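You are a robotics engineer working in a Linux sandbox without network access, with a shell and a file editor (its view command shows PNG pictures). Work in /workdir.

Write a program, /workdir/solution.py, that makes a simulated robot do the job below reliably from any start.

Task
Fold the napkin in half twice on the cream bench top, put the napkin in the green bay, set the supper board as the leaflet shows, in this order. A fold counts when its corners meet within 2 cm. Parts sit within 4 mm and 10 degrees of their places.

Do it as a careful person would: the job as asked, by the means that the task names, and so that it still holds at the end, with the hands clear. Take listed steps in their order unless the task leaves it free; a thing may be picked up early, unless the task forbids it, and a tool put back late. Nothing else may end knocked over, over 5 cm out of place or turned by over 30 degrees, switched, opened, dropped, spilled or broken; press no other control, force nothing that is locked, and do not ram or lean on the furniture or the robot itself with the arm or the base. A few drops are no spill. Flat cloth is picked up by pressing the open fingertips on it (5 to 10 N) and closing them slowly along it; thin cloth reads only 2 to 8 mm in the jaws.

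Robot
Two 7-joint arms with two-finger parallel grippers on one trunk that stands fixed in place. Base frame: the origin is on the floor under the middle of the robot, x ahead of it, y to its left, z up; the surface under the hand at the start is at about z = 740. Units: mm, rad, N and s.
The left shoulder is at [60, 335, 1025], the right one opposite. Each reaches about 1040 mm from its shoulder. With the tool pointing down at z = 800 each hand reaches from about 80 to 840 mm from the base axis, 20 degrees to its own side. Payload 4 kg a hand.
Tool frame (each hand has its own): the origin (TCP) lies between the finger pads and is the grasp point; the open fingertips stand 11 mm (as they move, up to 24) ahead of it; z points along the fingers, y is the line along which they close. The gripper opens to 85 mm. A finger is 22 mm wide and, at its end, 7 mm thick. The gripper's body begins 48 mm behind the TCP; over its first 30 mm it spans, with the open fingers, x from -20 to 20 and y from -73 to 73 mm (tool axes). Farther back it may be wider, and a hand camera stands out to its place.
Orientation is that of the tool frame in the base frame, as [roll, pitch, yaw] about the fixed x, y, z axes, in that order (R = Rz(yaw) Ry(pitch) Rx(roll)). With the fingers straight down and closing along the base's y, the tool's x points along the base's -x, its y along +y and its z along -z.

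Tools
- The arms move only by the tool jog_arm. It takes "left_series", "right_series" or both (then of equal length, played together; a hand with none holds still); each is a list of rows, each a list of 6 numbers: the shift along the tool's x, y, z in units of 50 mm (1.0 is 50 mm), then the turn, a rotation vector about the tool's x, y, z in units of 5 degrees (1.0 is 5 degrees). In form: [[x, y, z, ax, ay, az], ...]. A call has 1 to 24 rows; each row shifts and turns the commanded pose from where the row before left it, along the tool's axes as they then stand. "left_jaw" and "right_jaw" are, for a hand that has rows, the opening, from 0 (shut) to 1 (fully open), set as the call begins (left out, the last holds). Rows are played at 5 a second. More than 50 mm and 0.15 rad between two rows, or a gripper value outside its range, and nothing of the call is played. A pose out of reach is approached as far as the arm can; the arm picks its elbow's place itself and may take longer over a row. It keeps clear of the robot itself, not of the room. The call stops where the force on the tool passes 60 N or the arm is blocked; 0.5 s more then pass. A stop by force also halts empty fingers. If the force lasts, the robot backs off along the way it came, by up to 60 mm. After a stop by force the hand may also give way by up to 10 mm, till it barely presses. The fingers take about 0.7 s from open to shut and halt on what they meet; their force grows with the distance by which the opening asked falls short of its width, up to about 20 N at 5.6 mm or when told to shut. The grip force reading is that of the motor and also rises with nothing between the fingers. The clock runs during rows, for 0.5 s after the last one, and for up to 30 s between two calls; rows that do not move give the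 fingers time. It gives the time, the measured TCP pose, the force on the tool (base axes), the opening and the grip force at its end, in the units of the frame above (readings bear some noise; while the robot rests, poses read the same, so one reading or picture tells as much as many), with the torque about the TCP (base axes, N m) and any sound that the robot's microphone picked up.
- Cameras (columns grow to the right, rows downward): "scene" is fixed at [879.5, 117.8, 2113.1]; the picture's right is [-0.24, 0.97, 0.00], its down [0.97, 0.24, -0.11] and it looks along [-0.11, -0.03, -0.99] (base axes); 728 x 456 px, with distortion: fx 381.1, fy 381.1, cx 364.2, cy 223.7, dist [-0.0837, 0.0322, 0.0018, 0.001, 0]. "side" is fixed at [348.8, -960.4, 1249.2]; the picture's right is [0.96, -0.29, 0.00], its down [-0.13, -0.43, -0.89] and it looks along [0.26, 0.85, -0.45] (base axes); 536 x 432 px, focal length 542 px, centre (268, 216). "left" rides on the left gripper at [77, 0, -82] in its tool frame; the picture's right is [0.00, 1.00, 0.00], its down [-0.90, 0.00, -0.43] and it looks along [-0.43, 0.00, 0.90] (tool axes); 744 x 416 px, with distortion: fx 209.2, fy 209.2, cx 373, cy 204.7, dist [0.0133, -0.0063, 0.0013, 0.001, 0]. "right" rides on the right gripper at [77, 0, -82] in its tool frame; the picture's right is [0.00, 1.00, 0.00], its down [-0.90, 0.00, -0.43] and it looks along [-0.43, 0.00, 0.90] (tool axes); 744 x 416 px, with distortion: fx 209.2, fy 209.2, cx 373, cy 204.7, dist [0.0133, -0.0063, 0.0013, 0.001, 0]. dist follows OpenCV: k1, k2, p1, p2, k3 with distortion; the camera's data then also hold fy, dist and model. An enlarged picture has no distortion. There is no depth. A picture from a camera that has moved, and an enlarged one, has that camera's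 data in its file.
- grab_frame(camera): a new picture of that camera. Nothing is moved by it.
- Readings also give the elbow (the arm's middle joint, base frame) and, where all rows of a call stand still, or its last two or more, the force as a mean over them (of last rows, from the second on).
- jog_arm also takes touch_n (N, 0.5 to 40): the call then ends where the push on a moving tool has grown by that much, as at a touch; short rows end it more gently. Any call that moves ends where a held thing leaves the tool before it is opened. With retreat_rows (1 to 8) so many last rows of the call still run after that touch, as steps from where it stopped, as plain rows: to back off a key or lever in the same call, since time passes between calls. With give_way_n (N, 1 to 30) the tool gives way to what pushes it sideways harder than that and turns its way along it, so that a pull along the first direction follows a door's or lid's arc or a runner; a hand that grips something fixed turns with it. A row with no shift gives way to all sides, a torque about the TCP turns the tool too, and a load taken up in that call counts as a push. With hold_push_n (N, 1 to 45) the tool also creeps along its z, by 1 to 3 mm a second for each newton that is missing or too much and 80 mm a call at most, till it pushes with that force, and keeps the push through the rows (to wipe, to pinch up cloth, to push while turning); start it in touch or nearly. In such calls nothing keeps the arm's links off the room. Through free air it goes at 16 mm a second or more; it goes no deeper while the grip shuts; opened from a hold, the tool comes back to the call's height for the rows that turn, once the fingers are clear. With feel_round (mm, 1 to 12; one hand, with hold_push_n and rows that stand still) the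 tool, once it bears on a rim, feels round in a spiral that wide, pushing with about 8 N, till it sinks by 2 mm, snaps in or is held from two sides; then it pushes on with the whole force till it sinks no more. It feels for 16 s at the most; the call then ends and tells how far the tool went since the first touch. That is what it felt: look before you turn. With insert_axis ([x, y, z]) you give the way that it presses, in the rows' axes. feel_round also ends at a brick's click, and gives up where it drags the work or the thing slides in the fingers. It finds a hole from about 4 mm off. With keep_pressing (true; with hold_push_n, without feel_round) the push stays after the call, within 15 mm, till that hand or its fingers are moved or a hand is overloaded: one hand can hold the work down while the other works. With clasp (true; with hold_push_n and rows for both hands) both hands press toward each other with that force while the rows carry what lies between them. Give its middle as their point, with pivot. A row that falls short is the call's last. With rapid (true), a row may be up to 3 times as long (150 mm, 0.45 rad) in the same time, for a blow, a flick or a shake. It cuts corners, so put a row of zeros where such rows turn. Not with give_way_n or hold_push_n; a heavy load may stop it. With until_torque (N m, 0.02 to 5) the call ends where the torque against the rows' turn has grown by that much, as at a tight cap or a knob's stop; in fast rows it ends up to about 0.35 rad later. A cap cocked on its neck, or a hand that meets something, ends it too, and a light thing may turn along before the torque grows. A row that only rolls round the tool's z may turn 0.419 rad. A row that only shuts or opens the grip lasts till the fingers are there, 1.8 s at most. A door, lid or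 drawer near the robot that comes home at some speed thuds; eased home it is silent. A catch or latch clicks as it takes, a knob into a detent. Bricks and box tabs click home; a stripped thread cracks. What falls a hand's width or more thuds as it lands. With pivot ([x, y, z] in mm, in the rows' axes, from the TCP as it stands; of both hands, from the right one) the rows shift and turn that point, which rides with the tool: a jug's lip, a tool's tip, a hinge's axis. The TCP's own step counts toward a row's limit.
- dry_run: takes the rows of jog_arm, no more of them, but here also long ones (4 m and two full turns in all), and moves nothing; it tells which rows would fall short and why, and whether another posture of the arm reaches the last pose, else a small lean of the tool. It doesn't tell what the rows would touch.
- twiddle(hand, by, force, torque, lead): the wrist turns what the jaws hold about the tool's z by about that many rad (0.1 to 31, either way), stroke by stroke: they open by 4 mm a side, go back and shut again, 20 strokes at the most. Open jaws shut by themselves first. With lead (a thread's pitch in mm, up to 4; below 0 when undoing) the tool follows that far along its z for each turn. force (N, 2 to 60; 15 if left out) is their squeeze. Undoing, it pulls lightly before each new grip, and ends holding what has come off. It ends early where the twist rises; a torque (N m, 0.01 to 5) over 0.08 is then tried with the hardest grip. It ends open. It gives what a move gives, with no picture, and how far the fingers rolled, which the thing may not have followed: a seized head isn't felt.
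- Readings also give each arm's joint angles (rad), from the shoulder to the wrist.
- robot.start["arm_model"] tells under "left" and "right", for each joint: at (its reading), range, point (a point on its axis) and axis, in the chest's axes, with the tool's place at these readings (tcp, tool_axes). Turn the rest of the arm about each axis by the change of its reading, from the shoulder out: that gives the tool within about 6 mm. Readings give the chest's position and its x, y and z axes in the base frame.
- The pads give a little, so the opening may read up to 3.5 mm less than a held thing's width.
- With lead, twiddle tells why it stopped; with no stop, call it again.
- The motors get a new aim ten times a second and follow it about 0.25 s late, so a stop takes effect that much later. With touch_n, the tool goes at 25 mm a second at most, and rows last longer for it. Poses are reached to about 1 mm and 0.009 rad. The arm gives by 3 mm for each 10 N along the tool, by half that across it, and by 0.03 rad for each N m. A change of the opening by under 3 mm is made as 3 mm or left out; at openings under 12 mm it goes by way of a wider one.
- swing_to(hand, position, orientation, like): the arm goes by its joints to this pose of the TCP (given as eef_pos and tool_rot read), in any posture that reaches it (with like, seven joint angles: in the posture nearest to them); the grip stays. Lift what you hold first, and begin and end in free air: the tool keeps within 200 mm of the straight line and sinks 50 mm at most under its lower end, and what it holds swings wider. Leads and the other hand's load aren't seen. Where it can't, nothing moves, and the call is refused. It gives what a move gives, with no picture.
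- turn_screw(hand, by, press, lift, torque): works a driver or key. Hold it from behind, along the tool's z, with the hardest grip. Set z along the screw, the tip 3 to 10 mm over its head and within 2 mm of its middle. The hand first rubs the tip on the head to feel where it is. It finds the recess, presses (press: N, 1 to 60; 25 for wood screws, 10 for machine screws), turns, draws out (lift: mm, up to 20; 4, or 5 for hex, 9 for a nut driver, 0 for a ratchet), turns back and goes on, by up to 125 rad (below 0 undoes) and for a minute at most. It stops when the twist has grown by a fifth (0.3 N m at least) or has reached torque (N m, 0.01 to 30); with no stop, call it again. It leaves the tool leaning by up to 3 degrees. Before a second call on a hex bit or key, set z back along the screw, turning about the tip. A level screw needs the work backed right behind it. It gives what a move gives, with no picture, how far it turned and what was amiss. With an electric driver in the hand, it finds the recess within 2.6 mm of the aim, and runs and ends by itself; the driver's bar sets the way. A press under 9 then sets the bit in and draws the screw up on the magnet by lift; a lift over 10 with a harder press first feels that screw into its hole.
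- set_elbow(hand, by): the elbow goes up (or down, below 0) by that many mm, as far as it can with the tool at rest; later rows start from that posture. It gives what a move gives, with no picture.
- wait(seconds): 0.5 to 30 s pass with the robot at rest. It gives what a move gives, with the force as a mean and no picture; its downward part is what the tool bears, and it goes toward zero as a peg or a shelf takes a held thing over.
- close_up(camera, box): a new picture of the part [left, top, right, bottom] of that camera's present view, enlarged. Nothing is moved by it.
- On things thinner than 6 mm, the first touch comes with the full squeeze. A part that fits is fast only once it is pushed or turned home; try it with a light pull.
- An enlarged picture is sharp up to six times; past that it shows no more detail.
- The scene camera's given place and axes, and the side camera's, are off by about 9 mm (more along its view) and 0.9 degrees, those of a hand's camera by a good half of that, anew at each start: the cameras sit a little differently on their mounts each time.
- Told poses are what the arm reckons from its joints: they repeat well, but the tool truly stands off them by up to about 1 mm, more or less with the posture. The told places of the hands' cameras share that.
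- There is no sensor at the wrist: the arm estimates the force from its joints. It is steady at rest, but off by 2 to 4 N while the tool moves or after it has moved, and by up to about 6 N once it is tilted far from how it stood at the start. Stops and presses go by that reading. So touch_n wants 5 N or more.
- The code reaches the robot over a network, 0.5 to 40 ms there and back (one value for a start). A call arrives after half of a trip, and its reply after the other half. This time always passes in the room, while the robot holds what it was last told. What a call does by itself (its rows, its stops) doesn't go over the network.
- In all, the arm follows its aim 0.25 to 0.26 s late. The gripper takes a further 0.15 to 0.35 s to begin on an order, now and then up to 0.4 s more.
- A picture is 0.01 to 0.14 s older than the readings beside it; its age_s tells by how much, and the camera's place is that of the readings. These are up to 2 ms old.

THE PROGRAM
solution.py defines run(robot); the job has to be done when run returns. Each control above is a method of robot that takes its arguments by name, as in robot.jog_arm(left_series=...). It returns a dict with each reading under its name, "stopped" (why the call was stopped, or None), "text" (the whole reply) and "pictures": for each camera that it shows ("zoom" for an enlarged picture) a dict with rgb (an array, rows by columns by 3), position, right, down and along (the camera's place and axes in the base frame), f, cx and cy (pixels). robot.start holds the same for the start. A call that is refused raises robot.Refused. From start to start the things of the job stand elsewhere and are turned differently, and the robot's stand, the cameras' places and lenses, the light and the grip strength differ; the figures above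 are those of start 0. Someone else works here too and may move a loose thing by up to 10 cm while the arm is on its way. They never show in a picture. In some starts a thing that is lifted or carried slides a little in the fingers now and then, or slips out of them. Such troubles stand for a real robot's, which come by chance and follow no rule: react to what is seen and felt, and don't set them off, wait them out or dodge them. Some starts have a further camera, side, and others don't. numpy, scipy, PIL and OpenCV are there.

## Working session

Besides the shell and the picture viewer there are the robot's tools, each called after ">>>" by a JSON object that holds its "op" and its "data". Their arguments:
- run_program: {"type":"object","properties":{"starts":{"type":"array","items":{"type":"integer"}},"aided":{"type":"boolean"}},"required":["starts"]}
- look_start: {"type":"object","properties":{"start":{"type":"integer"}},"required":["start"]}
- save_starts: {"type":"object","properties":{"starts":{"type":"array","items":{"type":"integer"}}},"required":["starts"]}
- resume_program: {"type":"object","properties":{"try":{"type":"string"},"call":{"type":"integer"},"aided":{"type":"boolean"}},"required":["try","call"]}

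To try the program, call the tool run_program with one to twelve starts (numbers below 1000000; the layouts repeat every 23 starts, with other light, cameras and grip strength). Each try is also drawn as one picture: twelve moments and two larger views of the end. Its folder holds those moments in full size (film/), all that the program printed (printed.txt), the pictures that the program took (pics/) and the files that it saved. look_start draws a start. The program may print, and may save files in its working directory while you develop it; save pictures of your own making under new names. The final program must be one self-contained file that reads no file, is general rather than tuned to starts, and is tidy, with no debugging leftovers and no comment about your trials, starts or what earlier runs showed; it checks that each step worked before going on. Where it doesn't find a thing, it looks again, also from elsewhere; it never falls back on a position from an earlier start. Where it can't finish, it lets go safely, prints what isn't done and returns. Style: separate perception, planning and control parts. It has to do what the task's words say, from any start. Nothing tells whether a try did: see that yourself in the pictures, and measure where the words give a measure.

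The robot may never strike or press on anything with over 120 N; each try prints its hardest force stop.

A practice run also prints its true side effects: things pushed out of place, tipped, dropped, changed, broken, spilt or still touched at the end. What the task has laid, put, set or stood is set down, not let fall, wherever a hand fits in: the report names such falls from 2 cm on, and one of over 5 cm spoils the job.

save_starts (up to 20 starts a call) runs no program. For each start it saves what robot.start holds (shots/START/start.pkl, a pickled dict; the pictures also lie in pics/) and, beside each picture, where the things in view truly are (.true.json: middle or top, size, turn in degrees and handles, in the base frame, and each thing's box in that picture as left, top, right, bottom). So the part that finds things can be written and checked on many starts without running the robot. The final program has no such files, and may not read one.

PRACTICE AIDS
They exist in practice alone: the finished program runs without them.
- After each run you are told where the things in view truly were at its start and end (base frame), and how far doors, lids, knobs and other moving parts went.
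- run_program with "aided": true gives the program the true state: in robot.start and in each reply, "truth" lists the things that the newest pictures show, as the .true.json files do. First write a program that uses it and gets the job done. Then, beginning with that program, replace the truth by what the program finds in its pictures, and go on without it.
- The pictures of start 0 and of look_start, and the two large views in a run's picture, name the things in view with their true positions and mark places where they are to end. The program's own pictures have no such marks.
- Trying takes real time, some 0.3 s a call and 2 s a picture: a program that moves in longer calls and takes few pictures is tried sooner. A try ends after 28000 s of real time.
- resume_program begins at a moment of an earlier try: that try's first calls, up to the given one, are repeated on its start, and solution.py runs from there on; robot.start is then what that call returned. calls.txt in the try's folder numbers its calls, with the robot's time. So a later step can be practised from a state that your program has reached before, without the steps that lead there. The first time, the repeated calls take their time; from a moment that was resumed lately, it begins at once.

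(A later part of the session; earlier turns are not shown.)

```bash
cd /workdir && cat src/9_job_cloth.py
```

```text
ROUNDS = 20         # moves that it may take to bring a hem to the front edge
ATTEMPTS = 6        # tries at each fold


class Folder:
    """Folds the napkin twice and lays it in the bay.

    For each fold a hem is slid out over the bench's front edge. Both hands take it by its faces, let
    the cloth hang, draw it onto the bench over that edge, and bring the hem down on the opposite one.
    """

    def __init__(self, place, world):
        self.place, self.rig, self.room = place, place.rig, Room(world)
        self.middle = self.find()
        self.hands = sorted(HANDS, key=lambda hand: -norm(self.middle - self.rig.arms[hand].shoulder))
        self.hand = self.hands[1]
        self.arm, self.side = self.rig.arms[self.hand], SIDES[HANDS.index(self.hand)]
        self.front = self.locate_front()
        self.last = None

    def find(self):
        """Where the napkin lies, as the scene camera shows it, or else a hand's over either end of the bench."""
        rig, bench = self.rig, self.place.bench
        for end in (None, 330, -330, 0):
            if end is None:
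                rig.rest(*HANDS)
                view = rig.look("scene")
            else:
                point = bench.out([-120, end, 0])
                hand = min(HANDS, key=lambda each: norm(point - rig.arms[each].shoulder))
                rig.rest(other(hand))
                view = rig.view_past_fingers(hand, point, 620)
            try:
                return Cloth(view, bench, 620).middle
            except Unseen:
                continue
        raise Failure("the napkin was not found")

    def locate_front(self):
        """A frame on the bench's front edge, near the napkin."""
        rough = self.place.bench.along(-BENCH_SIZE[0] / 2)
        rough = rough.along(0, rough.into(self.middle)[1])
        for inward, distance in ((60, 340), (110, 450), (160, 560)):
            front = find_front(self.rig.view_past_fingers(self.hand, rough.out([inward, 0, 0]), distance), rough)
            if front is not None:
                DBG("front", FRONT(front), rough.into(front.p))
                return front
        raise Failure("the bench's front edge was not found")

    def view(self, point, height, distance, hand=None):
        """The napkin, as it shows from above a point."""
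        hand = hand or self.hand
        self.rig.rest(other(hand))
        view = self.rig.view_past_fingers(hand, point, distance)
        cloth = Cloth(view, Pose.level(point, self.front.yaw, height), 380)
        DBG(SNAPC(view, cloth, self.place.bench))
        return cloth

    def look(self, height=2.0, distances=(620, 620, 680), hand=None):
        """The whole napkin, seen from above."""
        for distance in distances:
            try:
                cloth = self.view(self.middle, height, distance, hand)
            except Unseen:
                self.middle = self.find()
                cloth = self.view(self.middle, height, distance, hand)
            self.middle = (cloth.outline.min(0) + cloth.outline.max(0)) / 2
            if cloth.whole:
                break
        return cloth

    def sight(self, hem):
        """A close look at a hem that should lie about so."""
        self.middle = hem.frame.out([100, 0, 0])
        hem = self.view(hem.frame.out([70, 0, 0]), hem.height, 260 + hem.half).hem(hem, self.front)
        DBG("  hem", self.front.into(hem.corners())[:, :2].round().tolist(), np.round(hem.flaws), LOCAL(self.front))
        return hem

    # ------------------------------------------------------------ moving it on the bench

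    def pull(self, cloth):
        """Pinches a corner of the crumpled napkin and draws it along, so that the napkin opens."""
        rig, hand = self.rig, self.hand
        pull = self.last = plan_opening(self.arm, self.room, cloth, self.last)
        if pull is None:
            return
        DBG("  pull", self.front.into(pull.points[np.linspace(0, len(pull.points) - 1, 4).astype(int)])[:, :2].round().astype(int).tolist())
        for inward, opening in ((0, 42), (12, 54), (-6, 48)):
            pinch, poses = pull.poses(self.arm, inward)
            if rig.pinch({hand: pinch}, opening, 8):
                rig.move(hand, *poses, step=22, turn=0.12)
                self.middle = pull.points[-1] - 160 * toward(pull.headings[-1])
                break
        rig.unpinch([hand], 38)

    def peel(self, hem):
        """Undoes a fold far enough to lay bare the hem beneath."""
        rig, hand = self.rig, self.hand
        DBG("PEEL", Spy.me.n)
        for opening in (34, 28, 40):
            pinch, poses = plan_peel(self.arm, hem, opening)
            if rig.pinch({hand: pinch}, opening, 5):
                rig.move(hand, *poses, step=18)
                break
        rig.unpinch([hand], 22)

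    def slide(self, ways, opening, push):
        """Presses on the cloth with each hand that has a way, and takes it through that way's frames."""
        DBG("  slide", {h: self.front.into([w[0].p, w[-1].p])[:, :2].round().astype(int).tolist() for h, w in ways.items()})
        self.rig.stroke({hand: shove_poses(self.rig.arms[hand], ways[hand], opening) for hand in self.hands if hand in ways},
                        opening, push)

    def shove(self, *frames, hand=None):
        """Slides the folded napkin as a whole through these frames."""
        self.slide({hand or self.hand: between(*frames)}, 66, 4)
        self.middle = frames[-1].p

    def overhang(self, hem, station):
        """Slides a hem that lies near a station till it hangs over the front edge. Returns it as it then lies, or None."""
        goal, half = station.along(-LIP), hem.half
        for _ in range(4):
            misses = goal.into(hem.corners())
            if np.abs(misses[:, 0] + 2).max() < 8 and abs(misses[:, 1].mean()) < 16:
                return hem
            if hem.whole:
                ways, hem = plan_slide(self.rig.arms, hem, goal)
                self.slide(ways, 10, 6)
            else:
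                self.shove(hem.frame.along(68, 0, hem.height), goal.along(68, 0, hem.height))
            hem = self.sight(hem.at(goal))
            if abs(hem.half - half) > 20:
                break
        return None

    def fetch(self, bare):
        """Brings a whole hem over the front edge: the one that was left bare, if any, or else the best.

        Returns it, with the flaws that it showed while it lay flat.
        """
        station = plan_station(self.rig.arms, self.room, self.front, self.front.p, SIDE / 2)
        goal = station.along(-LIP)
        if bare is not None:
            hem = self.sight(bare)
            hanging = self.overhang(hem, station) if hem.whole else None
            if hanging is not None:
                return replace(hanging, flaws=np.maximum(hem.flaws, hanging.flaws))
        for _ in range(ROUNDS):
            cloth = self.look()
            hem = min(cloth.hems(), key=lambda each: distances(each, goal).sum() + 30 * max(each.fault - 6, 0), default=None)
            DBG("  hems", hem and (self.front.into(hem.corners())[:, :2].round().tolist(), hem.flaws))
            if hem is None:
                self.pull(cloth)
                continue
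            ways, after = plan_slide(self.rig.arms, hem, goal)
            if distances(after, goal).max() > 1:
                self.slide(ways, 10, 6)
                self.middle = after.frame.out([130, 0, 0])
                continue
            hem = cloth.hem(hem, self.front)
            hanging = self.overhang(hem, station)
            if hanging is not None:
                return replace(hanging, flaws=np.maximum(hem.flaws, hanging.flaws))
        raise Failure("no hem of the napkin could be laid bare")

    # ------------------------------------------------------------ holding it by its faces

    def carry(self, clamps, frame, stops, step=22.0):
        """Takes the hands through stops in a frame. Returns whether they all got to the last."""
        ways = {clamp.hand: clamp.poses(frame, stops) for clamp in clamps}
        self.rig.follow(ways, step=step)
        self.rig.pause(ways, 2)
        DBG("   at", stops[-1], [(round(norm(self.rig.pose(h).p - w[-1].p)), self.rig.width(h)) for h, w in ways.items()])
        return all(self.rig.is_at(hand, way[-1]) for hand, way in ways.items())

    def take(self, clamps, frame, hold):
        """Closes the fingers on the cloth that hangs over the front edge. Returns whether they all hold it."""
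        rig, hands = self.rig, [clamp.hand for clamp in clamps]
        entries = {clamp.hand: clamp.entry(frame) for clamp in clamps}
        for hand in sorted(hands, key=self.hands.index):
            if not rig.swing(hand, entries[hand][0]):
                rig.hover(hand, entries[hand][0], JAWS, 200)
            DBG("   over", hand, np.round(rig.reading[hand + "_joint angles"], 2).tolist())
        rig.follow(entries, step=20, opening=JAWS)
        if all(rig.is_at(hand, entries[hand][-1]) for hand in hands):
            rig.follow({clamp.hand: clamp.scoop(frame, hold) for clamp in clamps}, step=6.5)
            for stop in CLOSING[1:]:
                rig.follow({clamp.hand: [clamp.under(hold, *stop)] for clamp in clamps}, step=5, opening=stop[2])
            rig.grip(hands, 0)
            DBG("   shut", [(rig.width(c.hand), rig.pose(c.hand).p - c.pose(hold, 0, 1).p, rig.reading[c.hand + "_ft_force"]) for c in clamps], TIPV(rig, self.hand if self.hand in hands else hands[0]), LOCAL(self.front))
            if rig.holds(*hands):
                return True
            rig.follow({clamp.hand: [clamp.under(hold, *CLOSING[2])] for clamp in clamps}, step=5, opening=CLOSING[2][2])
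        DBG("   not taken", [rig.pose(h).p - entries[h][-1].p for h in hands])
        rig.follow({hand: poses[-2::-1] for hand, poses in entries.items()}, step=20)
        return False

    def lower_hem(self, expected):
        """The hem that lies beneath the hands. A corner is judged by its own hand's camera, or of a short hem by either."""
        views = {hand: self.rig.look(hand) for hand in HANDS}
        corners = []
        for hand, side in zip(HANDS, SIDES):
            near = expected.frame.along(30, side * (expected.half - 30), expected.height)
            found = [(expected.frame.out([0, side * expected.half, 0]), SIDE)]
            for camera in [hand] if expected.whole else HANDS:
                with suppress(Unseen):
                    found.append(Cloth(views[camera], near, 110).corner(expected, side, self.front))
            corners.append(min(found, key=lambda corner: corner[1]))
        points, flaws = zip(*corners)
        return Hem.between(*points, flaws)

    def double(self, hem, allowed):
        """Takes up a hem that hangs over the front edge, and lays it on the opposite one.

        If either is out of true by more than is allowed, it is laid well short of the other, which is
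        then left bare to be taken next. Returns the lower hem, and whether the fold was made.
        """
        rig = self.rig
        frame = self.front.along(0, self.front.into(hem.frame.p)[1])
        tucked = hem.whole and hem.fault > allowed      # then the corners are left free to fall open
        clamps = plan_clamps(rig.arms, self.room, frame, hem.half - 42 * tucked)[1]
        hold = hold_frame(hem, self.front)
        if not self.take(clamps, frame, hold):
            return hem, False
        DBG("TAKEN", Spy.me.n)
        for stops in (HANGING, RAISING, RAISING):
            self.carry(clamps, frame, stops)
            DBG("   hang", SIDEV(rig, frame.out([-20, 0, 150]), 330), LOCAL(self.front))
            self.carry(clamps, frame, LAYING)
            lower = self.lower_hem(Hem(frame.along(16 if hem.whole else 36), hem.half))
            DBG("   lower", self.front.into(lower.corners())[:, :2].round().tolist(), np.round(lower.flaws), SIDEV(rig, frame.out([80, 0, 30]), 240), LOCAL(self.front))
            made = rig.holds(*HANDS) and max(hem.fault, lower.fault) < allowed
            if lower.fault < allowed or not rig.holds(*HANDS):
                break
        if made:
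            wider = np.clip(lower.half - hem.half, -5, 4)
            clamps = [replace(clamp, y=clamp.y + side * wider) for clamp, side in zip(clamps, SIDES)]
        target = (lower.frame if made else frame.along(170)) @ hem.frame.inverse() @ hold
        self.carry(clamps, target, LANDING, 12)
        DBG("   down", LOCAL(self.front))
        rig.pause(HANDS, 4, 16)
        self.carry(clamps, target, LEAVING, 14)
        rig.rest(*self.hands)
        self.middle = frame.out([100, 0, 0])
        return lower, made

    # ------------------------------------------------------------ the folds

    def locate(self, yaw, height, hand=None):
        """Looks at the folded napkin. Returns the look, and the frame of its outline whose x axis is nearest to a direction."""
        cloth = self.look(height, (420, 540) if height < 6 else (340, 480), hand)
        frame = cloth.box()[0]
        return cloth, Pose.level(frame.p, yaw + wrap(frame.yaw - yaw, np.pi / 2), height)

    def fold_once(self):
        """Makes the first fold. Returns the strip's frame, with x from its open edge to its closed one."""
        lower = None
        for attempt in range(ATTEMPTS):
            lower, made = self.double(self.fetch(lower), 9 + attempt)
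            if made:
                cloth, strip = self.locate(self.front.yaw, 5)
                flaws = [cloth.gap(strip.along(-75, side * 154), side, 1) for side in SIDES] + [cloth.askew(*STRIP)]
                DBG("FOLD1", Spy.me.n, np.round(flaws), LOCAL(self.front))
                if max(flaws) < 19 + attempt:
                    return strip
                self.peel(lower)
        raise Failure("the first fold could not be made to meet")

    def fold_again(self, strip):
        """Makes the second fold. Returns the square's frame, with x from its open corner to its closed one."""
        station = plan_station(self.rig.arms, self.room, self.front, strip.p, STRIP[0] / 2)
        pivot = min(stations(self.room, self.front, strip.p, 172), key=lambda each: norm(each.p - strip.p)).along(178, 0, 5)
        turn = -self.side * np.pi / 2
        self.shove(strip, pivot.along(-15).turned(turn / 3), pivot.turned(turn), station.along(STRIP[1] / 2 - LIP, 0, 5).turned(turn))
        lower = Hem(station.along(-LIP), STRIP[0] / 2)
        DBG("TURNED", Spy.me.n)
        for attempt in range(ATTEMPTS):
            hem = self.sight(lower)
            hem = self.overhang(hem, station) if abs(hem.half - STRIP[0] / 2) < 12 else None
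            if hem is None:
                break
            lower, made = self.double(hem, 13 + attempt)
            if made:
                cloth, square = self.locate(self.front.yaw, 8)
                flaws = cloth.gap(square.along(-75, self.side * 75), self.side, 2), cloth.askew(*SQUARE)
                DBG("FOLD2", Spy.me.n, np.round(flaws), LOCAL(self.front))
                if max(flaws) < 21 + attempt:
                    return square.turned(-self.side * np.pi / 4)
                self.peel(lower)
        raise Unfolded("the second fold could not be made to meet")

    # ------------------------------------------------------------ to the bay

    def diamond(self, yaw, height=8.0, hand=None):
        """The folded napkin's frame, with x along the diagonal that is nearest to a direction."""
        return self.locate(yaw + np.pi / 4, height, hand)[1].turned(-np.pi / 4)

    def deliver(self, square):
        """Takes the folded napkin by its open corner, so that its corners stay together, and lays it in the bay."""
        rig = self.rig
        plan = plan_delivery(rig.arms, self.room, self.front, square.p)
        hand, goal = plan.clamp.hand, plan.station.along(SQUARE_DIAGONAL / 2 - APEX, 0, 8)
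        self.shove(square, goal.along(45), goal)
        for _ in range(ATTEMPTS):
            square = self.diamond(goal.yaw)
            x, y, _ = goal.into(square.p)
            DBG("  diamond", Spy.me.n, round(x), round(y), round(np.degrees(wrap(square.yaw - goal.yaw))), LOCAL(self.front))
            if abs(x) > 7 or abs(y) > 20 or abs(wrap(square.yaw - goal.yaw)) > 0.12:
                self.shove(square, goal)
                continue
            station = plan.station.along(0, plan.station.into(square.out([APEX - SQUARE_DIAGONAL / 2, 0, 0]))[1])
            rig.rest(other(hand))
            if self.take([plan.clamp], station, station.along(-3)):
                break
        else:
            raise Failure("the folded napkin could not be taken up")
        plan.bed = plan.bed.along(-x - 3).turned(goal.yaw - square.yaw)
        rig.move(hand, *plan.way(station), step=25, turn=0.1)
        self.bed(plan)
        self.settle_in_bay(hand)

    def bed(self, plan):
        """Lays the napkin, which hangs over the bay, down in it."""
        rig, clamp = self.rig, plan.clamp
        top = clamp.poses(plan.bed, BEDDING[:1])[0]
        for _ in range(2):
            rig.pause([clamp.hand], 3)
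            DBG("   over bay", rig.width(clamp.hand), round(norm(rig.pose(clamp.hand).p - top.p)), np.round(rig.reading[clamp.hand + "_joint angles"], 2).tolist(), SIDEV(rig, plan.bed.out([120, 0, 120]), 300), LOCAL(plan.bed))
            if not rig.holds(clamp.hand):
                raise Unfolded("the napkin slipped out on its way to the bay")
            if norm(rig.pose(clamp.hand).p - top.p) < 70 and self.carry([clamp], plan.bed, BEDDING, 14):
                break
            rig.move(clamp.hand, top, step=20)
            rig.swing(clamp.hand, top)
        else:
            raise Failure("the bay is out of reach")
        DBG("   bedded", SIDEV(rig, plan.bed.out([70, 0, 20]), 220), LOCAL(plan.bed))
        rig.pause([clamp.hand], 4, 20)
        self.carry([clamp], plan.bed, QUITTING, 12)
        rig.rest(clamp.hand)

    def settle_in_bay(self, hand):
        """Makes sure that the napkin lies flat within the bay's walls."""
        board = self.place.board
        bay = Pose.level(board.out(BAY_MIDDLE), board.yaw, DECK + 8)
        for _ in range(4):
            self.middle = bay.p
            cloth, square = self.locate(bay.yaw, DECK + 8, hand)
            beyond = np.abs(bay.into(cloth.outline)[:, :2]).max() - BAY_HALF
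            DBG("  in bay", Spy.me.n, bay.into(square.p)[:2], round(np.degrees(wrap(square.yaw - bay.yaw))), round(beyond), round(cloth.askew(*SQUARE)), LOCAL(bay))
            if cloth.askew(*SQUARE) > 25 or norm(flat(square.p - bay.p)) > 60:
                break
            if beyond < -2:
                return
            self.shove(square, bay, hand=hand)
        raise Failure("the napkin does not lie folded in the bay")

    def fold_and_deliver(self):
        for _ in range(3):
            try:
                return self.deliver(self.fold_again(self.fold_once()))
            except Unfolded as mishap:
                reason = str(mishap)
                DBG("the napkin: again", reason)
                self.middle, self.last = self.find(), None
        raise Failure(reason)


def run(robot):
    rig = Rig(robot)
    try:
        place = Workplace(rig)
        setter = Setter(place)
        setter.survey([step.kind for step in LEAFLET])
        Folder(place, setter.world()).fold_and_deliver()
        setter.set_board()
    except Failure as failure:
        print(f"The job is not done: {failure}.")
    rig.stand_down()
```

```bash
cd /workdir && cat src/5_planning.py src/8_job_board.py
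```

```text
# ======================================================================================
# Planning
# ======================================================================================

OPENING = 85.0
WRIST = 310.0       # from the TCP back to the wrist
REACH = 715.0       # the farthest that the wrist should be from the shoulder
PAD = 11.0          # half a finger's width
HOVER = 75.0        # how far over its grasp a hand stops to look
SPARE = 12.0        # how much wider than a part the fingers open


def tip_length(opening):
    """How far the fingertips stand ahead of the TCP."""
    return float(np.interp(opening, (0, 25, 42, 64, 85), (23.9, 23.9, 22.0, 17.6, 11.0)))


def tool_axes(side, lean=0.0, roll=0.0):
    """Fingers down and the camera toward `side`; a lean points the fingers that way too."""
    return spin(side) @ rot([roll, 0, 0]) @ rot([0, -lean, 0]) @ np.diag([1.0, -1.0, -1.0])


class Arm:
    """What an arm can reach."""

    def __init__(self, model, chest):
        self.shoulder = np.array(model["point"][1]) + chest
        self.pan_sign = np.sign(model["axis"][0][2])
        self.roll_sign = np.sign(np.dot(model["axis"][6], model["tool_axes"][2]))

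    def stretch(self, pose):
        return norm(pose.out([0, 0, -WRIST]) - self.shoulder)

    def reaches(self, *poses):
        return all(self.stretch(pose) < REACH for pose in poses)

    def outward(self, point):
        return bearing(point - self.shoulder)

    def posture(self, pose):
        """Rough joint angles for a pose, from which each joint has room: the elbow up and a little out.

        For a tool that is near level the forearm rolls outward, so that the wrist bends sideways.
        """
        level = 1 + pose.R[2, 2]
        pan = self.pan_sign * self.outward(pose.out([0, 0, -WRIST]))
        return [float(angle) for angle in (pan - 0.3, 0.8, -0.4, 1.8, 0.3 + 1.8 * level, 1.0, 0.0)]

    def way(self, start, goal, last_joint):
        """Poses from start to goal that roll the wrist the way which keeps it off its stops."""
        change = Rotation.from_matrix(start.R.T @ goal.R).as_quat()
        twist = wrap(2 * np.arctan2(change[2], change[3]))
        swing = rotvec(start.R.T @ goal.R @ spin(-twist))
        drift = wrap(self.outward(goal.p) - self.outward(start.p))
        twist = min((twist, twist - np.sign(twist) * 2 * np.pi),
                    key=lambda turn: abs(last_joint + self.roll_sign * (turn + drift)))
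        count = int(1 + np.hypot(twist, norm(swing)) / 0.28)
        return [Pose(start.p + share * (goal.p - start.p), start.R @ rot(share * swing) @ spin(share * twist))
                for share in np.arange(1, count + 1) / count]

    def rest_pose(self, lean=0.2):
        """A pose out of the way. The wrist stays where it is for any lean, and is about straight at 1.3."""
        side = np.sign(self.shoulder[1]) * 0.75
        return Pose(above(self.shoulder + 308 * toward(side), 664), tool_axes(side, lean)).along(0, 0, WRIST)

    def vantage(self, camera, point, distance, turn=0.0, lean=0.44, aim=0.12):
        """A tool pose whose camera faces the point from about this far, leaning as much as it must."""
        side = self.outward(point)
        for extra in np.arange(0, 0.9, 0.04):
            axes = rot(-(lean + extra) * toward(side + np.pi / 2)) @ tool_axes(side + turn)
            sight = axes @ camera.R @ unit([0, -aim, 1])
            pose = Pose(point - distance * sight - axes @ camera.p, axes)
            if self.reaches(pose):
                break
        while not self.reaches(pose):
            pose = pose.moved(-10 * toward(side))
        return pose


def gripper_points(opening):
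    """Points on the outside of the fingers, the gripper's body and the camera, in the tool frame."""
    tip, half = tip_length(opening), opening / 2
    sections = [(PAD, half, tip), (PAD, half + 7, tip), (PAD, half + 12, tip - 12), (PAD, half + 13, tip - 30),
                (18, half + 28, tip - 48), (20, 25, -48), (20, 73, -55), (38, 60, -90)]
    points = [(sx * x, sy * y, z) for x, y, z in sections for sx in (-1, 0, 1) for sy in (-1, 1)]
    points += [(x, y, z) for x, z in ((50, -72), (75, -64), (100, -72)) for y in (-24, 0, 24)]
    return np.array(points, float)


def columns(part):
    """Rows of x, y, radius and top z of upright cylinders that hold a part."""
    kind, pose = part.kind, part.pose
    if kind is CARROT:
        centres = pose.out([(x, 0, 9) for x in np.linspace(-45, 45, 7)])
        return np.c_[centres[:, :2], np.linspace(15, 10, 7), centres[:, 2] + np.linspace(17, 7, 7)]
    centres = pose.out([(0, 0, h) for h in np.linspace(0, kind.height, 4)])
    top = centres[:, 2].max() + kind.radius * norm(pose.R[:2, 2])
    return np.c_[centres[:, :2], np.full(4, kind.radius), np.full(4, top)]


class Surroundings:
    """The things that a hand has to keep clear of."""

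    def __init__(self, bench, board, parts):
        self.bench, self.board = bench, board
        self.columns = np.vstack([np.array([[0.0, 0.0, 0.0, 0.0]])] + [columns(part) for part in parts])

    def clearance(self, points):
        """The least distance from these points to the parts, the board and its bay."""
        aside = np.linalg.norm(points[:, None, :2] - self.columns[:, :2], axis=2) - self.columns[:, 2]
        least = np.maximum(aside, points[:, None, 2] - self.columns[:, 3]).min()
        local = self.board.into(points)
        for middle, half, top in (((0, 0), BOARD_HALF, DECK - 4), (BAY_MIDDLE[:2], (BAY_HALF + 6,) * 2, BAY_WALL + 6)):
            aside = (np.abs(local[:, :2] - middle) - half).max(1)
            least = min(least, np.maximum(aside, local[:, 2] - top).min())
        return float(least)

    def cost(self, points):
        """Grows as the points come near a thing, or near the leaflet at the back of the bench."""
        local = self.bench.into(points)
        beyond = max(0.0, np.max(local[:, 0] - 0.3 * local[:, 2]) - 30)
        clearance = self.clearance(points)
        return 0.03 * max(0.0, 12 - clearance) + 0.5 * max(0.0, 3 - clearance) + 0.01 * beyond

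    def carrying_height(self, start, goal, load, least):
        """The lowest lift over the goal at which tool and load pass clear of everything."""
        for lift in np.arange(least, 200, 8.0):
            ends = [Pose(np.r_[pose.p[:2], goal.p[2] + lift], pose.R) for pose in (start, goal)]
            way = [ends[0].blend(ends[1], share).out(load) for share in np.linspace(0, 1, 40)]
            if ends[0].p[2] > start.p[2] + 15 and self.clearance(np.vstack(way)) > 12:
                break
        return float(lift)


def grip_on(kind, side, lean, roll=0.0):
    """The tool's pose in a part's frame when it holds that part."""
    axes = tool_axes(side, lean, roll)
    tip = tip_length(kind.grip_width)
    contact = np.array([-np.clip(20 * np.sin(lean), -5, 5), 0, tip - 4])
    if kind is CARROT:
        pose = Pose(np.array([-4.0, 0, 9.6]) - axes @ contact, axes)
    else:
        pose = Pose(-axes @ contact, axes)
    lowest = pose.out(gripper_points(kind.grip_width + SPARE * (kind is CARROT))[:12])[:, 2].min()
    if kind is CARROT:
        return pose.raised(np.clip(1.5 - lowest, -2, 2))
    return pose.raised(kind.grip_height - lowest)


@dataclass
class Transfer:
    """How a part is taken to its seat: by which hand and grip, and how it is turned at each end."""
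    kind: Kind
    hand: str
    grip: Pose
    pick_yaw: float
    seat_turn: float

    def grasp(self, part):
        return Pose(part.pose.p, spin(self.pick_yaw)) @ self.grip


def plan_transfer(arms, world, part, seat):
    """The plainest way to take a part to its seat that is within reach and clear of other things."""
    kind = part.kind
    points = gripper_points(kind.grip_width + SPARE)
    if kind is CARROT:
        grips = [(side, lean, roll) for side in (0, np.pi) for lean in np.radians(np.arange(-30, 41, 10))
                 for roll in np.radians(np.arange(-30, 31, 5))]
    else:
        grips = [(0, lean, 0) for lean in np.radians(np.arange(0, 41, 4))]

    def rate(arm, grip, spot, yaw):
        tool = Pose(spot, spin(yaw)) @ grip
        off = wrap(tool.yaw - arm.outward(spot))
        if abs(off) > 2.4 or not arm.reaches(tool, tool.raised(70)):
            return np.inf
        return 0.12 * off ** 2 + world.cost(tool.out(points))

    best, best_cost = None, np.inf
    for side, lean, roll in sorted(grips, key=lambda grip: abs(grip[1]) + 3 * abs(grip[2])):
        effort = abs(lean) + 3 * abs(roll)
        if effort > best_cost:
            break
        grip = grip_on(kind, side, lean, roll)
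        for hand, arm in arms.items():
            turns = [0.0] if kind is CARROT else np.radians(np.arange(0, 360, 6))
            picks = [rate(arm, grip, part.pose.p, part.pose.yaw + turn) for turn in turns]
            places = [rate(arm, grip, seat.p, seat.yaw + turn) for turn in turns]
            costs = effort + np.add.outer(picks, places)
            if kind.period:
                costs[np.abs(wrap(np.subtract.outer(turns, turns), kind.period)) > 0.01] = np.inf
            pick, place = np.unravel_index(np.argmin(costs), costs.shape)
            if costs[pick, place] < best_cost:
                best_cost = costs[pick, place]
                best = Transfer(kind, hand, grip, part.pose.yaw + turns[pick], turns[place])
    if best is None:
        raise Failure(f"the {kind.name} is out of reach")
    return best


# ======================================================================================
# The job
# ======================================================================================

class Workplace:
    """Finds the bench and the board, and calibrates the hands' cameras on the board."""

    def __init__(self, rig):
        self.rig = rig
        rig.rest(*HANDS)
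        rough = self.search_board()
        seats = rough.out([105, 0, DECK])
        self.near, self.far = sorted(HANDS, key=lambda hand: norm(seats - rig.arms[hand].shoulder))
        self.board = self.calibrate(rough)
        self.bench = self.locate_bench()

    def search_board(self):
        rig = self.rig
        board = find_board(rig.look("scene"))
        for hand, side in ((hand, side) for side in (0.0, 0.7, -0.7) for hand in HANDS):
            if board is not None:
                return board
            spot = above(rig.arms[hand].shoulder + 650 * toward(side))
            board = find_board(rig.view_from_above(hand, spot, 520, 600))
            rig.rest(hand)
        raise Failure("the supper board was not found")

    def overview(self, hand, board):
        """A view of the whole board, from which the camera's colour cast is taken."""
        rig = self.rig
        view = rig.view_from_above(hand, board.p, 420, 200)
        rig.tints[hand] += bench_colour(view, board) - BENCH_COLOUR
        return view

    def calibrate(self, board):
        rig, hand = self.rig, self.near
        for _ in range(3):
            views = [self.overview(hand, board)]
            board = find_board(views[0]) or board
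            board, _, _ = fit_board(views, board, rig.mounts[hand], (16, 8))
            seats = board.out([105, 0, DECK])
            views += [rig.view_from_above(hand, seats, 260, 105, turn, lean)
                      for turn, lean in ((0, 0.25), (1.2, 0.1), (-1.2, 0.1))]
            board, mount, agree = fit_board(views, board, rig.mounts[hand], (12, 8, 4, 3, 2), free_mount=True)
            if agree > 700:
                break
        else:
            raise Failure("the hand's camera could not be calibrated on the board")
        rig.mounts[hand] = mount
        rig.rest(hand)
        views = [self.overview(self.far, board), rig.view_from_above(self.far, board.p, 300, 140, lean=0.3)]
        _, mount, agree = fit_board(views, board, np.zeros(6), (16, 10, 6, 3, 2), False, True)
        if agree > 250:
            rig.mounts[self.far] = mount
        rig.rest(self.far)
        return board

    def locate_bench(self):
        """The bench from the fixed camera, shifted by that camera's error at the board."""
        view = self.rig.look("scene")
        seen = find_board(view) or self.board
        self.rig.tints["scene"] += bench_colour(view, seen) - BENCH_COLOUR
        return find_bench(view, seen).moved(self.board.p - seen.p)

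    def refit_board(self, view, hand):
        """Follows the board, which is loose, in a view of a part of it. Returns whether it showed."""
        for reaches, enough in (((3, 2), 90), ((12, 6, 3, 2), 160)):
            board, _, agree = fit_board([view], self.board, self.rig.mounts[hand], reaches)
            DBG("  refit", reaches, agree, board.p - self.board.p)
            if agree > enough:
                self.board = board
                return True
        return False


@dataclass
class Hold:
    """A part in a hand: its pose in the tool, and that pose as the hand's camera alone would have it."""
    step: Step
    plan: Transfer
    shape: Kind
    pose: Pose
    seen: Pose


class Setter:
    """Sets the loose parts on the board."""

    def __init__(self, place):
        self.place, self.rig = place, place.rig
        self.loose, self.seated, self.phantoms = [], [], []
        self.free_spot = None

    def world(self, without=None):
        parts = [part for part in self.loose + self.seated if part is not without]
        return Surroundings(self.place.bench, self.place.board, parts)

    def add_loose(self, part):
        self.loose = [old for old in self.loose if not same_spot(old, part)] + [part]

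    def note(self, view):
        """Brings the list of loose parts up to date with a view."""
        for part in find_parts(view, self.place.board):
            on_bench = np.all(np.abs(self.place.bench.into(part.pose.p)[:2]) < np.array(BENCH_SIZE) / 2 + 10)
            doubtful = part.support < 0.45 and any(same_spot(part, ghost) for ghost in self.phantoms)
            if on_bench and not doubtful and not any(same_spot(part, done) for done in self.seated):
                self.add_loose(part)

    def survey(self, wanted):
        """Looks over the bench from one place after another till the wanted kinds are found."""
        board, bench = self.place.board, self.place.bench
        middle = bench.into(board.p)
        spots = ((-120, 70), (-40, -240), (-150, -120), (-100, 260), (80, -280), (0, 0), (-150, -330), (60, 300))
        for x, y in spots:
            spot = bench.out(middle + [x, y, 0])
            hand = min(HANDS, key=lambda name: norm(spot - self.rig.arms[name].shoulder)
                       + 150 * (name != self.place.near))
            self.rig.rest(other(hand))
            self.note(self.rig.view_from_above(hand, spot, 400, 230))
            if all(sum(part.kind is kind for part in self.loose) >= wanted.count(kind) for kind in wanted):
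                return

    def seat_pose(self, step):
        """Where a part belongs; one that goes on another follows that one's place."""
        pose = step.pose(self.place.board)
        if step.stacked:
            pose.p[:2] = self.seated[-1].pose.p[:2]
        return pose

    def next_stop(self, step, part):
        """The step itself; but a part that may lie askew on the board is first stood on the bench."""
        board = self.place.board
        if (self.free_spot is None or not floor_height(board, part.pose.p)
                or norm(part.pose.p - step.pose(board).p) < 2.0 or part.pose.p[2] > TOP + DECK + RIM):
            return step
        return Step(step.kind, tuple(board.into(self.free_spot.p)), play=0, turn=self.free_spot.yaw - board.yaw)

    def sight(self, hand, part):
        """A close look at a resting part. Returns it as it lies, or None if it isn't there."""
        view = self.rig.look(hand, surround(part, 17))
        return with_star_turn(view, track_part(view, part, resting_motions(part.kind)))

    def approach(self, step):
        """Brings a hand over the part, as it lies when the hand gets there.

        Returns the part, the step that it takes next, and the plan for that.
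        """
        rig, kind = self.rig, step.kind
        for _ in range(8):
            if not any(part.kind is kind for part in self.loose):
                self.survey([kind])
            part = max((part for part in self.loose if part.kind is kind),
                       key=lambda part: part.support, default=None)
            if part is None:
                break
            plan = plan_transfer(rig.arms, self.world(part), part, self.seat_pose(self.next_stop(step, part)))
            rig.rest(other(plan.hand))
            rig.travel(plan.hand, plan.grasp(part).raised(HOVER), opening=kind.grip_width + SPARE)
            rig.pause([plan.hand])
            self.loose.remove(part)
            self.note(rig.look(plan.hand, part.pose.p + lathe(((150, 0),), 8)))
            close = self.sight(plan.hand, part)
            DBG("  approach", kind.name, plan.hand, close and (close.pose.p - part.pose.p, round(close.support, 2)))
            if close is not None:
                self.add_loose(close)
                stop, arm = self.next_stop(step, close), {plan.hand: rig.arms[plan.hand]}
                return close, stop, plan_transfer(arm, self.world(close), close, self.seat_pose(stop))
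            self.phantoms.append(part)
        raise Failure(f"the {kind.name} was not found")

    def pick(self, step):
        """Takes hold of a part. Returns the hold, or None if that failed."""
        rig, kind = self.rig, step.kind
        part, stop, plan = self.approach(step)
        hand = plan.hand
        rig.travel(hand, plan.grasp(part).raised(HOVER), clear=0)
        rig.move(hand, plan.grasp(part).raised(kind.height - kind.grip_height + 10), step=30)
        rig.pause([hand])
        seen, hold = self.sight(hand, part), None
        if seen is not None and norm(seen.pose.p - part.pose.p) < 3:
            grasp = plan.grasp(part).moved((seen.pose.p - part.pose.p) / 2)
            rig.touch(hand, grasp, 2, step=4)
            if norm(rig.pose(hand).p - grasp.p) < 4:
                for opening in closing_steps(kind):
                    rig.grip([hand], opening)
                hold = self.measure_hold(stop, plan, part)
        if hold is None:
            DBG("  pick failed", seen and seen.pose.p - part.pose.p, rig.width(hand), rig.pose(hand).p - plan.grasp(part).p)
            self.let_go(hand, kind)
            return None
        self.loose.remove(part)
        if not floor_height(self.place.board, part.pose.p):
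            self.free_spot = part.pose
        return hold

    def measure_hold(self, step, plan, part):
        """How a part that still rests on its surface sits between the closed fingers."""
        rig, hand, kind = self.rig, plan.hand, part.kind
        tool = rig.pose(hand)
        if kind is not PIE and abs(rig.width(hand) + 1 - kind.grip_width) > 4:
            return None
        pose = Pose(part.pose.p, spin(plan.pick_yaw))
        shape = squeezed(kind, tool.R[:, 1] @ pose.R, rig.width(hand))
        view = rig.look(hand, surround(part, 12))
        rested = track_part(view, Part(shape, pose), resting_motions(kind))
        DBG("  hold", rig.width(hand), rig.reading[hand + "_grasp_force"], rested and (tool.R.T @ (rested.pose.p - pose.p), round(rested.support, 2)))
        if rested is None:
            return None
        seen = fit_outlines(view, shape, rested.pose, sliding_motions(kind, tool))
        return Hold(step, plan, shape, tool.inverse() @ rested.pose, tool.inverse() @ seen.pose)

    def still_held(self, hold):
        """Looks at the part in the hand, and takes in how far it has slid."""
        rig, hand, kind = self.rig, hold.plan.hand, hold.step.kind
        rig.pause([hand])
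        if kind is not PIE and rig.width(hand) < closing_steps(kind)[-1] + 3:
            DBG("  lost", rig.width(hand), (rig.pose(hand) @ hold.pose).p)
            return False
        tool = rig.pose(hand)
        before = Part(hold.shape, tool @ hold.seen)
        view = rig.look(hand, surround(before, 16))
        motions = sliding_motions(kind, tool)
        now = track_part(view, before, motions)
        if now is None:
            DBG("  lost or unseen", rig.width(hand), (rig.pose(hand) @ hold.pose).p)
            return kind is not PIE
        still = fit_outlines(view, hold.shape, before.pose, motions[1:2], (1.5, 1.0))
        slide = tool.inverse() @ now.pose @ hold.seen.inverse()
        DBG("  held", rig.width(hand), slide.out(hold.seen.p) - hold.seen.p, np.degrees(rotvec(slide.R))[1].round(1), round(now.support, 2), round(still.support, 2), TRUE(kind, tool @ hold.pose, tool))
        if still.support < 0.7 * now.support:
            hold.pose, hold.seen = slide @ hold.pose, slide @ hold.seen
        return True

    def let_go(self, hand, kind):
        self.rig.grip([hand], kind.grip_width + SPARE)
        self.rig.move(hand, self.rig.pose(hand).raised(HOVER), step=20)
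        self.rig.pause([hand])

    def target(self, hold):
        """The tool's pose with the held part in its seat."""
        seat = self.seat_pose(hold.step)
        return Pose(seat.p, spin(seat.yaw + hold.plan.seat_turn)) @ hold.pose.inverse()

    def carry(self, hold):
        """Takes a part, as low as is clear, to just over its seat. Returns whether it is still held."""
        rig, hand, step = self.rig, hold.plan.hand, hold.step
        start = rig.pose(hand)
        rig.move(hand, start.raised(10), step=5)
        if not self.still_held(hold):
            return False
        target = self.target(hold)
        load = np.vstack([gripper_points(step.kind.grip_width), hold.pose.out(footprint(step.kind))])
        hover = target.raised(self.world().carrying_height(start, target, load, step.sink + 14))
        DBG("  lift", hover.p[2] - start.p[2])
        for _ in range(3):
            lifted = Pose(np.r_[rig.pose(hand).p[:2], hover.p[2]], rig.pose(hand).R)
            stopped = rig.move(hand, lifted, *rig.way(hand, hover, lifted), target.raised(step.sink + 14), step=30)
            if not self.still_held(hold):
                return False
            if not stopped:
                break
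        return True

    def lower(self, hold):
        """Lowers a part into its seat, trying a little to each side if it meets the rim."""
        rig, hand, step = self.rig, hold.plan.hand, hold.step
        for x, y in ((0, 0), (0, 0), (1, 0), (-1, 0), (0, 1), (0, -1), (2, 0), (-2, 0), (0, 0)):
            if (x, y) == (0, 0):
                rig.move(hand, self.target(hold).raised(step.sink + 14), step=10)
                if not self.still_held(hold):
                    return
                if step in LEAFLET and not step.stacked:
                    self.place.refit_board(rig.look(hand, self.seat_pose(step).p + lathe(((95, 0),), 8)), hand)
            target = self.target(hold)
            target = target.moved(step.play * flat(target.R @ [x, y, 0]))
            rig.settle(hand, target.raised(step.sink + 4), step=12)
            rig.touch(hand, target.raised(-5.0), 7.0, step=1.5 if step.sink < 10 else 2.5)
            DBG("  gap", (x, y), rig.pose(hand).p - target.p, rig.reading[hand + "_ft_force"])
            if rig.pose(hand).p[2] - target.p[2] < max(2.8, step.sink / 3) or not step.play:
                return
            rig.move(hand, rig.pose(hand).raised(3))
        rig.touch(hand, self.target(hold), 0)

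    def is_seated(self, step, part):
        seat = step.pose(self.place.board)
        turn = wrap(part.pose.yaw - seat.yaw, step.kind.period) if step.kind.period else 0.0
        DBG("  seated", seat.into(part.pose.p), round(np.degrees(turn)), round(part.support, 2))
        return norm(part.pose.p - seat.p) < (3.5 if step.stacked else 2.8) and abs(turn) < np.radians(7)

    def set_part(self, step):
        for _ in range(8):
            hold = self.pick(step)
            if hold is None:
                continue
            hand = hold.plan.hand
            if self.carry(hold):
                self.lower(hold)
            last_seen = self.rig.pose(hand) @ hold.pose
            self.let_go(hand, step.kind)
            part = self.sight(hand, Part(step.kind, self.seat_pose(hold.step)))
            DBG(step.kind.name, self.rig.reading["time"], part is not None)
            if part is not None and self.is_seated(step, part):
                self.seated.append(part)
                return
            height = floor_height(self.place.board, last_seen.p)
            self.add_loose(part or Part(step.kind, Pose.level(last_seen.p, last_seen.yaw, height), 2.0))
        raise Failure(f"the {step.kind.name} could not be set in its place")

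    def set_board(self):
        for step in LEAFLET:
            self.set_part(step)
```

```bash
cd /workdir && grep -n "over bay\|delivery\|   over \|refused\|   at (0, 22" runs/091_start1/log.txt runs/091_start20/log.txt | cut -c1-260 | tail -30; cat devlib.py dev_cloth.py dev_board.py
```

```text
runs/091_start1/log.txt:25:   over right [0.76, 0.93, -0.73, 1.48, 0.98, 0.01, 0.69]
runs/091_start1/log.txt:26:   over left [-2.48, 0.55, 0.1, 2.3, -0.94, 1.3, -1.96]
runs/091_start1/log.txt:31:   over right [0.74, 0.94, -0.75, 1.47, 1.01, 0.03, 0.67]
runs/091_start1/log.txt:32:   over left [-2.48, 0.55, 0.1, 2.31, -0.94, 1.3, -1.96]
runs/091_start1/log.txt:37:   over right [0.76, 0.93, -0.72, 1.47, 1.03, 0.02, 0.63]
runs/091_start1/log.txt:38:   over left [-2.46, 0.55, 0.12, 2.3, -0.95, 1.31, -1.96]
runs/091_start1/log.txt:43:   over right [0.75, 0.93, -0.73, 1.48, 1.13, 0.01, 0.55]
runs/091_start1/log.txt:44:   over left [-2.48, 0.55, 0.1, 2.31, -0.94, 1.3, -1.96]
runs/091_start1/log.txt:66:   over right [0.66, 1.08, -0.96, 1.42, 1.12, 0.08, 0.74]
runs/091_start1/log.txt:67:   over left [-1.46, 0.7, 1.02, 2.34, -0.74, 1.7, -1.98]
runs/091_start1/log.txt:79:  delivery left 1.14 crowd 0.65 -0.6 0.25 94.0 -45 [0.8, 0.8, 0.8, 0.8, 0.8, 0.9, 0.9, 0.9]
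runs/091_start1/log.txt:84:   over left [-2.23, 0.66, 0.27, 2.14, -0.81, 1.52, -2.01]
runs/091_start1/log.txt:86:   over bay 2.8 71 [-0.15, 0.78, 1.12, 1.62, -1.52, 1.75, -3.06] s07  z 288 282 277 282 10:9 20:14 21:8 30:16 31:15 32:11 [[124,6,276],[130,5,270],[132,11,265],[127,20,270]]
runs/091_start1/log.txt:87:   refused left it found no way there; nothing moved
runs/091_start1/log.txt:88:   over bay 2.8 70 [-0.15, 0.79, 1.12, 1.62, -1.52, 1.75, -3.06] s08  z 288 282 277 282 10:9 20:14 21:8 30:16 31:16 32:12 [[125,5,276],[131,3,270],[133,9,265],[128,19,270]]
runs/091_start1/log.txt:89:   at (0, 22, 0.9) [(183, 2.8)]
runs/091_start1/log.txt:90:   refused left it found no way there; nothing moved
runs/091_start20/log.txt:35:   over right [0.6, 1.29, -1.25, 1.36, 1.31, 0.23, 0.8]
runs/091_start20/log.txt:36:   over left [-2.52, 0.53, 0.06, 2.31, -1.01, 1.25, -1.95]
runs/091_start20/log.txt:54:   over right [0.63, 1.23, -1.25, 1.28, 1.09, 0.42, 0.84]
runs/091_start20/log.txt:55:   over left [-1.48, 0.71, 1.02, 2.3, -0.75, 1.72, -1.99]
runs/091_start20/log.txt:67:  delivery left 1.03 crowd 0.55 -0.6 0.25 41.0 -45 [0.8, 0.8, 0.8, 0.8, 0.8, 0.9, 0.9, 0.9]
runs/091_start20/log.txt:72:   over left [-2.23, 0.68, 0.26, 2.1, -0.82, 1.54, -2.03]
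runs/091_start20/log.txt:74:   over bay 2.8 37 [-0.22, 0.88, 1.17, 1.5, -1.57, 1.88, -3.06] s07  z 283 283 281 276 10:3 20:5 21:5 30:15 31:17 32:13 [[157,5,271],[157,8,271],[161,6,269],[164,-6,264]]
runs/091_start20/log.txt:75:   at (0, 22, 0.9) [(224, 2.8)]
runs/091_start20/log.txt:76:   refused left it found no way there; nothing moved
runs/091_start20/log.txt:77:   over bay 2.8 27 [-0.23, 0.89, 1.1, 1.46, -1.57, 1.86, -3.06] s08  z 274 275 272 267 10:4 20:5 21:5 30:14 31:18 32:14 [[171,-1,262],[171,3,263],[175,1,260],[177,-12,255]]
runs/091_start20/log.txt:78:   at (0, 22, 0.9) [(241, 2.8)]
runs/091_start20/log.txt:79:   refused left it found no way there; nothing moved
import pickle
LOG = open('log.txt', 'w')
def DBG(*a): print(*a, file=LOG, flush=True)
LIMIT = [1e9]
class Spy:
    def __init__(s, robot):
        s.r = robot; s.start = dict(robot.start); s.Refused = robot.Refused; s.n = 0; Spy.me = s; s.truth = {}
        s.take(s.start)
        if 'scene' not in s.start['pictures'] or s.start.get('time', 0) > 0:
            s.start['pictures'] = {c: s.grab_frame(camera=c)['pictures'][c] for c in ('scene', 'left', 'right', 'side')}
    def take(s, out):
        s.time = out.get('time', getattr(s, 'time', 0))
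        if out.get('truth'):
            s.last = out['truth']
            for t in out['truth']: s.truth[t['name']] = t
    def __getattr__(s, name):
        def call(**k):
            out = getattr(s.r, name)(**k); s.n += 1; s.take(out)
            if out.get('stopped') and 'as much as was asked' not in out['stopped']: DBG('   STOP', s.n, out['stopped'][11:95])
            if s.time > LIMIT[0]: LIMIT[0] = 1e9; raise Failure('the dev time limit')
            return out
        return call
def TRUE(kind, pose, tool):
    mid = pose.out([0, 0, kind.height / 2 if kind is not CARROT else 9.3]) if kind is not CANDLE else pose.out([0, 0, 26])
    c = [np.array(t['centre'], float) for t in getattr(Spy.me, 'last', []) if t['name'] == kind.name]
    return ('true', tool.R.T @ (min(c, key=lambda p: norm(p - mid)) - mid)) if c else ''
def true_bench():
    t = Spy.me.truth['cream bench top']; return Pose.level(t['top'], np.radians(t['yaw'] + 90))
def true_corners(): return np.array(Spy.me.truth['napkin']['own_corners'], float)
SNAP = [0]
def snap(view, centre, yaw, tag='', half=260):
    pts = grid(Pose.level(centre, yaw), half, half, 1.0)[::-1, ::-1]
    im = np.nan_to_num(np.dstack([view.sample(view.rgb[..., k], pts) for k in (2, 1, 0)])).astype(np.uint8).copy()
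    if 'napkin' in Spy.me.truth:
        for i, c in enumerate(Pose.level(centre, yaw).into(true_corners())):
            cv2.putText(im, str(i), (int(half - c[1]) + 4 * i - 6, int(half - c[0]) - 4), 0, .45, (255, 0, 0), 1); cv2.circle(im, (int(half - c[1]), int(half - c[0])), 2, (0, 255, 0), -1)
    cv2.putText(im, tag, (4, 18), 0, .6, (0, 0, 0), 2); cv2.imwrite('o%02d.png' % SNAP[0], im); SNAP[0] += 1
np.set_printoptions(precision=1, suppress=True, legacy='1.25')
def SNAPC(view, c, bench, half=330):
    fr = Pose.level(bench.out([-70, 330, 0]), bench.yaw, 2) if bench.into(c.middle)[1] > 60 else Pose.level(c.middle, bench.yaw, 2)
    pts = grid(fr, half, half, 1.5)[::-1, ::-1]
    im = np.nan_to_num(np.dstack([view.sample(view.rgb[..., k], pts) for k in (2, 1, 0)])).astype(np.uint8).copy()
    f = lambda P: tuple(int(x) for x in ((half - fr.into(P)[:2]) / 1.5)[::-1])
    tips = c.tips(); s = ''
    for t in tips:
        cv2.line(im, f(t.p), f(t.p + 20 * toward(t.outward)), (0, 255, 255), 2); cv2.putText(im, '%d' % (100 * t.lattice), f(t.p + 30 * toward(t.outward)), 0, .6, (0, 0, 0), 2)
    if 'napkin' in Spy.me.truth:
        C = true_corners()
        for i, q in enumerate(C): cv2.circle(im, f(q), 3, (0, 255, 0), -1); cv2.putText(im, str(i), f(q), 0, .6, (255, 0, 0), 2)
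        s = ' '.join('%d,%d,%d' % tuple(q) for q in bench.into(C)) + ' ' + ' '.join(f'{i}{j}:{norm(C[i] - C[j]):.0f}' for i in range(4) for j in range(i) if norm(C[i] - C[j]) < 80)
    cv2.imwrite('o%02d.png' % SNAP[0], im); SNAP[0] += 1
    fr, hf = c.box()
    return 'o%02d t%d n%d %.2f %s box %.0f %.0f | %s' % (SNAP[0] - 1, Spy.me.time, Spy.me.n, c.share, '' if c.whole else 'CUT', *(2 * hf), s)
def GAPS(C): return ' '.join(f'{i}{j}:{norm(C[i] - C[j]):.0f}' for i in range(4) for j in range(i) if norm(C[i] - C[j]) < 80)
def PEEK(rig, hand, bench):
    if 'napkin' not in Spy.me.truth: return ''
    v = rig.look(hand); cv2.imwrite('s%02d.png' % NS[0], v.rgb[::2, ::2, ::-1].astype(np.uint8)); NS[0] += 1
    C = true_corners(); return 's%02d z ' % (NS[0] - 1) + ' '.join('%d' % (q[2] - TOP) for q in C) + ' ' + GAPS(C)
NS = [0]
def SIDEV(rig, point, half=130, tag='', cam='side'):
    if cam not in rig.lenses: cam = 'scene'
    v = rig.look(cam, point + np.array([(sx * half, sy * half, sz * half * 0.6) for sx in (-1, 1) for sy in (-1, 1) for sz in (-1, 1)]) * 0.62)
    if 'napkin' not in Spy.me.truth: return ''
    im = v.rgb[..., ::-1].astype(np.uint8).copy(); C = true_corners()
    for i, q in enumerate(v.project(C)): cv2.putText(im, str(i), tuple(int(x) for x in q), 0, .5, (255, 0, 0), 2)
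    cv2.putText(im, tag, (60, 18), 0, .6, (0, 0, 0), 2); cv2.imwrite('s%02d.png' % NS[0], im); NS[0] += 1
    return 's%02d %s z ' % (NS[0] - 1, tag) + ' '.join('%d' % (q[2] - TOP) for q in C) + ' ' + GAPS(C)
class FakePlace:
    def __init__(s, rig):
        s.rig = rig; rig.look('scene'); s.bench = true_bench()
        s.board = Pose.level(s.bench.out([-110, -170, 0]), s.bench.yaw - np.pi / 2)
def quick(robot):
    rig = Rig(Spy(robot)); key = round(float(rig.lenses['left'].f), 1), round(float(rig.lenses['scene'].f), 1)
    if key in CAL:
        place = FakePlace(rig)
        for c in rig.mounts: rig.mounts[c], rig.tints[c] = (np.array(x) for x in CAL[key][c])
    else:
        place = Workplace(rig); DBG('CAL[%r] = %r' % (key, {c: (rig.mounts[c].round(4).tolist(), rig.tints[c].round(3).tolist()) for c in rig.mounts}))
    f = Folder.__new__(Folder); f.place, f.rig = place, rig; f.middle = above(true_corners().mean(0))
    if norm(true_corners() - true_corners().mean(0)) < 400: f.middle = above(Spy.me.truth['napkin']['centre'])
    f.hands = sorted(HANDS, key=lambda hand: -norm(f.middle - rig.arms[hand].shoulder))
    f.arms = [rig.arms[h] for h in f.hands]; f.hand, f.arm = f.hands[1], f.arms[1]; f.last = None; f.pair = [rig.arms[h] for h in HANDS]
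    f.room = Room(Surroundings(place.bench, place.board, []))
    return rig, f
CAL = {}
CAL[(209.2, 381.1)] = {'scene': ([0.0, 0.0, 0.0, 0.0, 0.0, 0.0], [-0.046, -0.002]), 'left': ([3.3044, -3.0781, 1.4102, 1.0903, -0.341, 0.9611], [-0.028, 0.013]), 'right': ([3.2907, 4.0438, 1.1519, 1.1622, -1.0307, 0.5878], [-0.032, 0.01]), 'side': ([0.0, 0.0, 0.0, 0.0, 0.0, 0.0], [0.0, 0.0])}
def TIPV(rig, hand, tag='', half=50):
    v = rig.look(hand, rig.pose(hand).out(np.array([(x, y, 22) for x in (-10, 45) for y in (-half, half)])))
    im = v.rgb[..., ::-1].astype(np.uint8).copy(); C = true_corners()
    cv2.putText(im, tag, (90, 30), 0, 1, (0, 0, 0), 2); cv2.imwrite('s%02d.png' % NS[0], im); NS[0] += 1
    return 's%02d %s z ' % (NS[0] - 1, tag) + ' '.join('%d' % (q[2] - TOP) for q in C) + ' ' + GAPS(C)
def LOCAL(frame): return str(frame.into(true_corners()).round().astype(int).tolist()).replace(' ', '') if 'napkin' in Spy.me.truth else ''
NG = [0]
def SNAPG(view, c, frame):
    pts = grid(frame, 170, 170, 1.0)[::-1, ::-1]
    im = np.nan_to_num(np.dstack([view.sample(view.rgb[..., k], pts) for k in (2, 1, 0)])).astype(np.uint8).copy()
    for q in frame.into(c.outline)[::4]: cv2.circle(im, (int(170 - q[1]), int(170 - q[0])), 0, (0, 255, 255), -1)
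    if 'napkin' in Spy.me.truth:
        for i, q in enumerate(frame.into(true_corners())): cv2.circle(im, (int(170 - q[1]), int(170 - q[0])), 2, (0, 255, 0), -1)
    cv2.imwrite('g%02d.png' % NG[0], im); NG[0] += 1
    return 'g%02d n%d' % (NG[0] - 1, Spy.me.n)

def FRONT(front):
    if 'cream bench top' not in Spy.me.truth: return ''
    E = true_bench().along(-350); return E.into(front.p), round(np.degrees(wrap(front.yaw - E.yaw)), 2)
def run(robot):
    rig = Rig(Spy(robot)); LIMIT[0] = 560
    try:
        place = Workplace(rig)
        DBG('CAL[%r] = %r' % ((round(float(rig.lenses['left'].f), 1), round(float(rig.lenses['scene'].f), 1)), {c: (rig.mounts[c].round(4).tolist(), rig.tints[c].round(3).tolist()) for c in rig.mounts}))
        setter = Setter(place); setter.survey([step.kind for step in LEAFLET])
        folder = Folder(place, setter.world())
        folder.fold_and_deliver(); DBG('DONE', Spy.me.n)
    except Failure as e:
        print(e); DBG(e)
def run(robot):
    rig = Rig(Spy(robot))
    try:
        place = Workplace(rig)
        Setter(place).set_board()
    except Failure as e:
        print(e)
    rig.rest(*HANDS)
```

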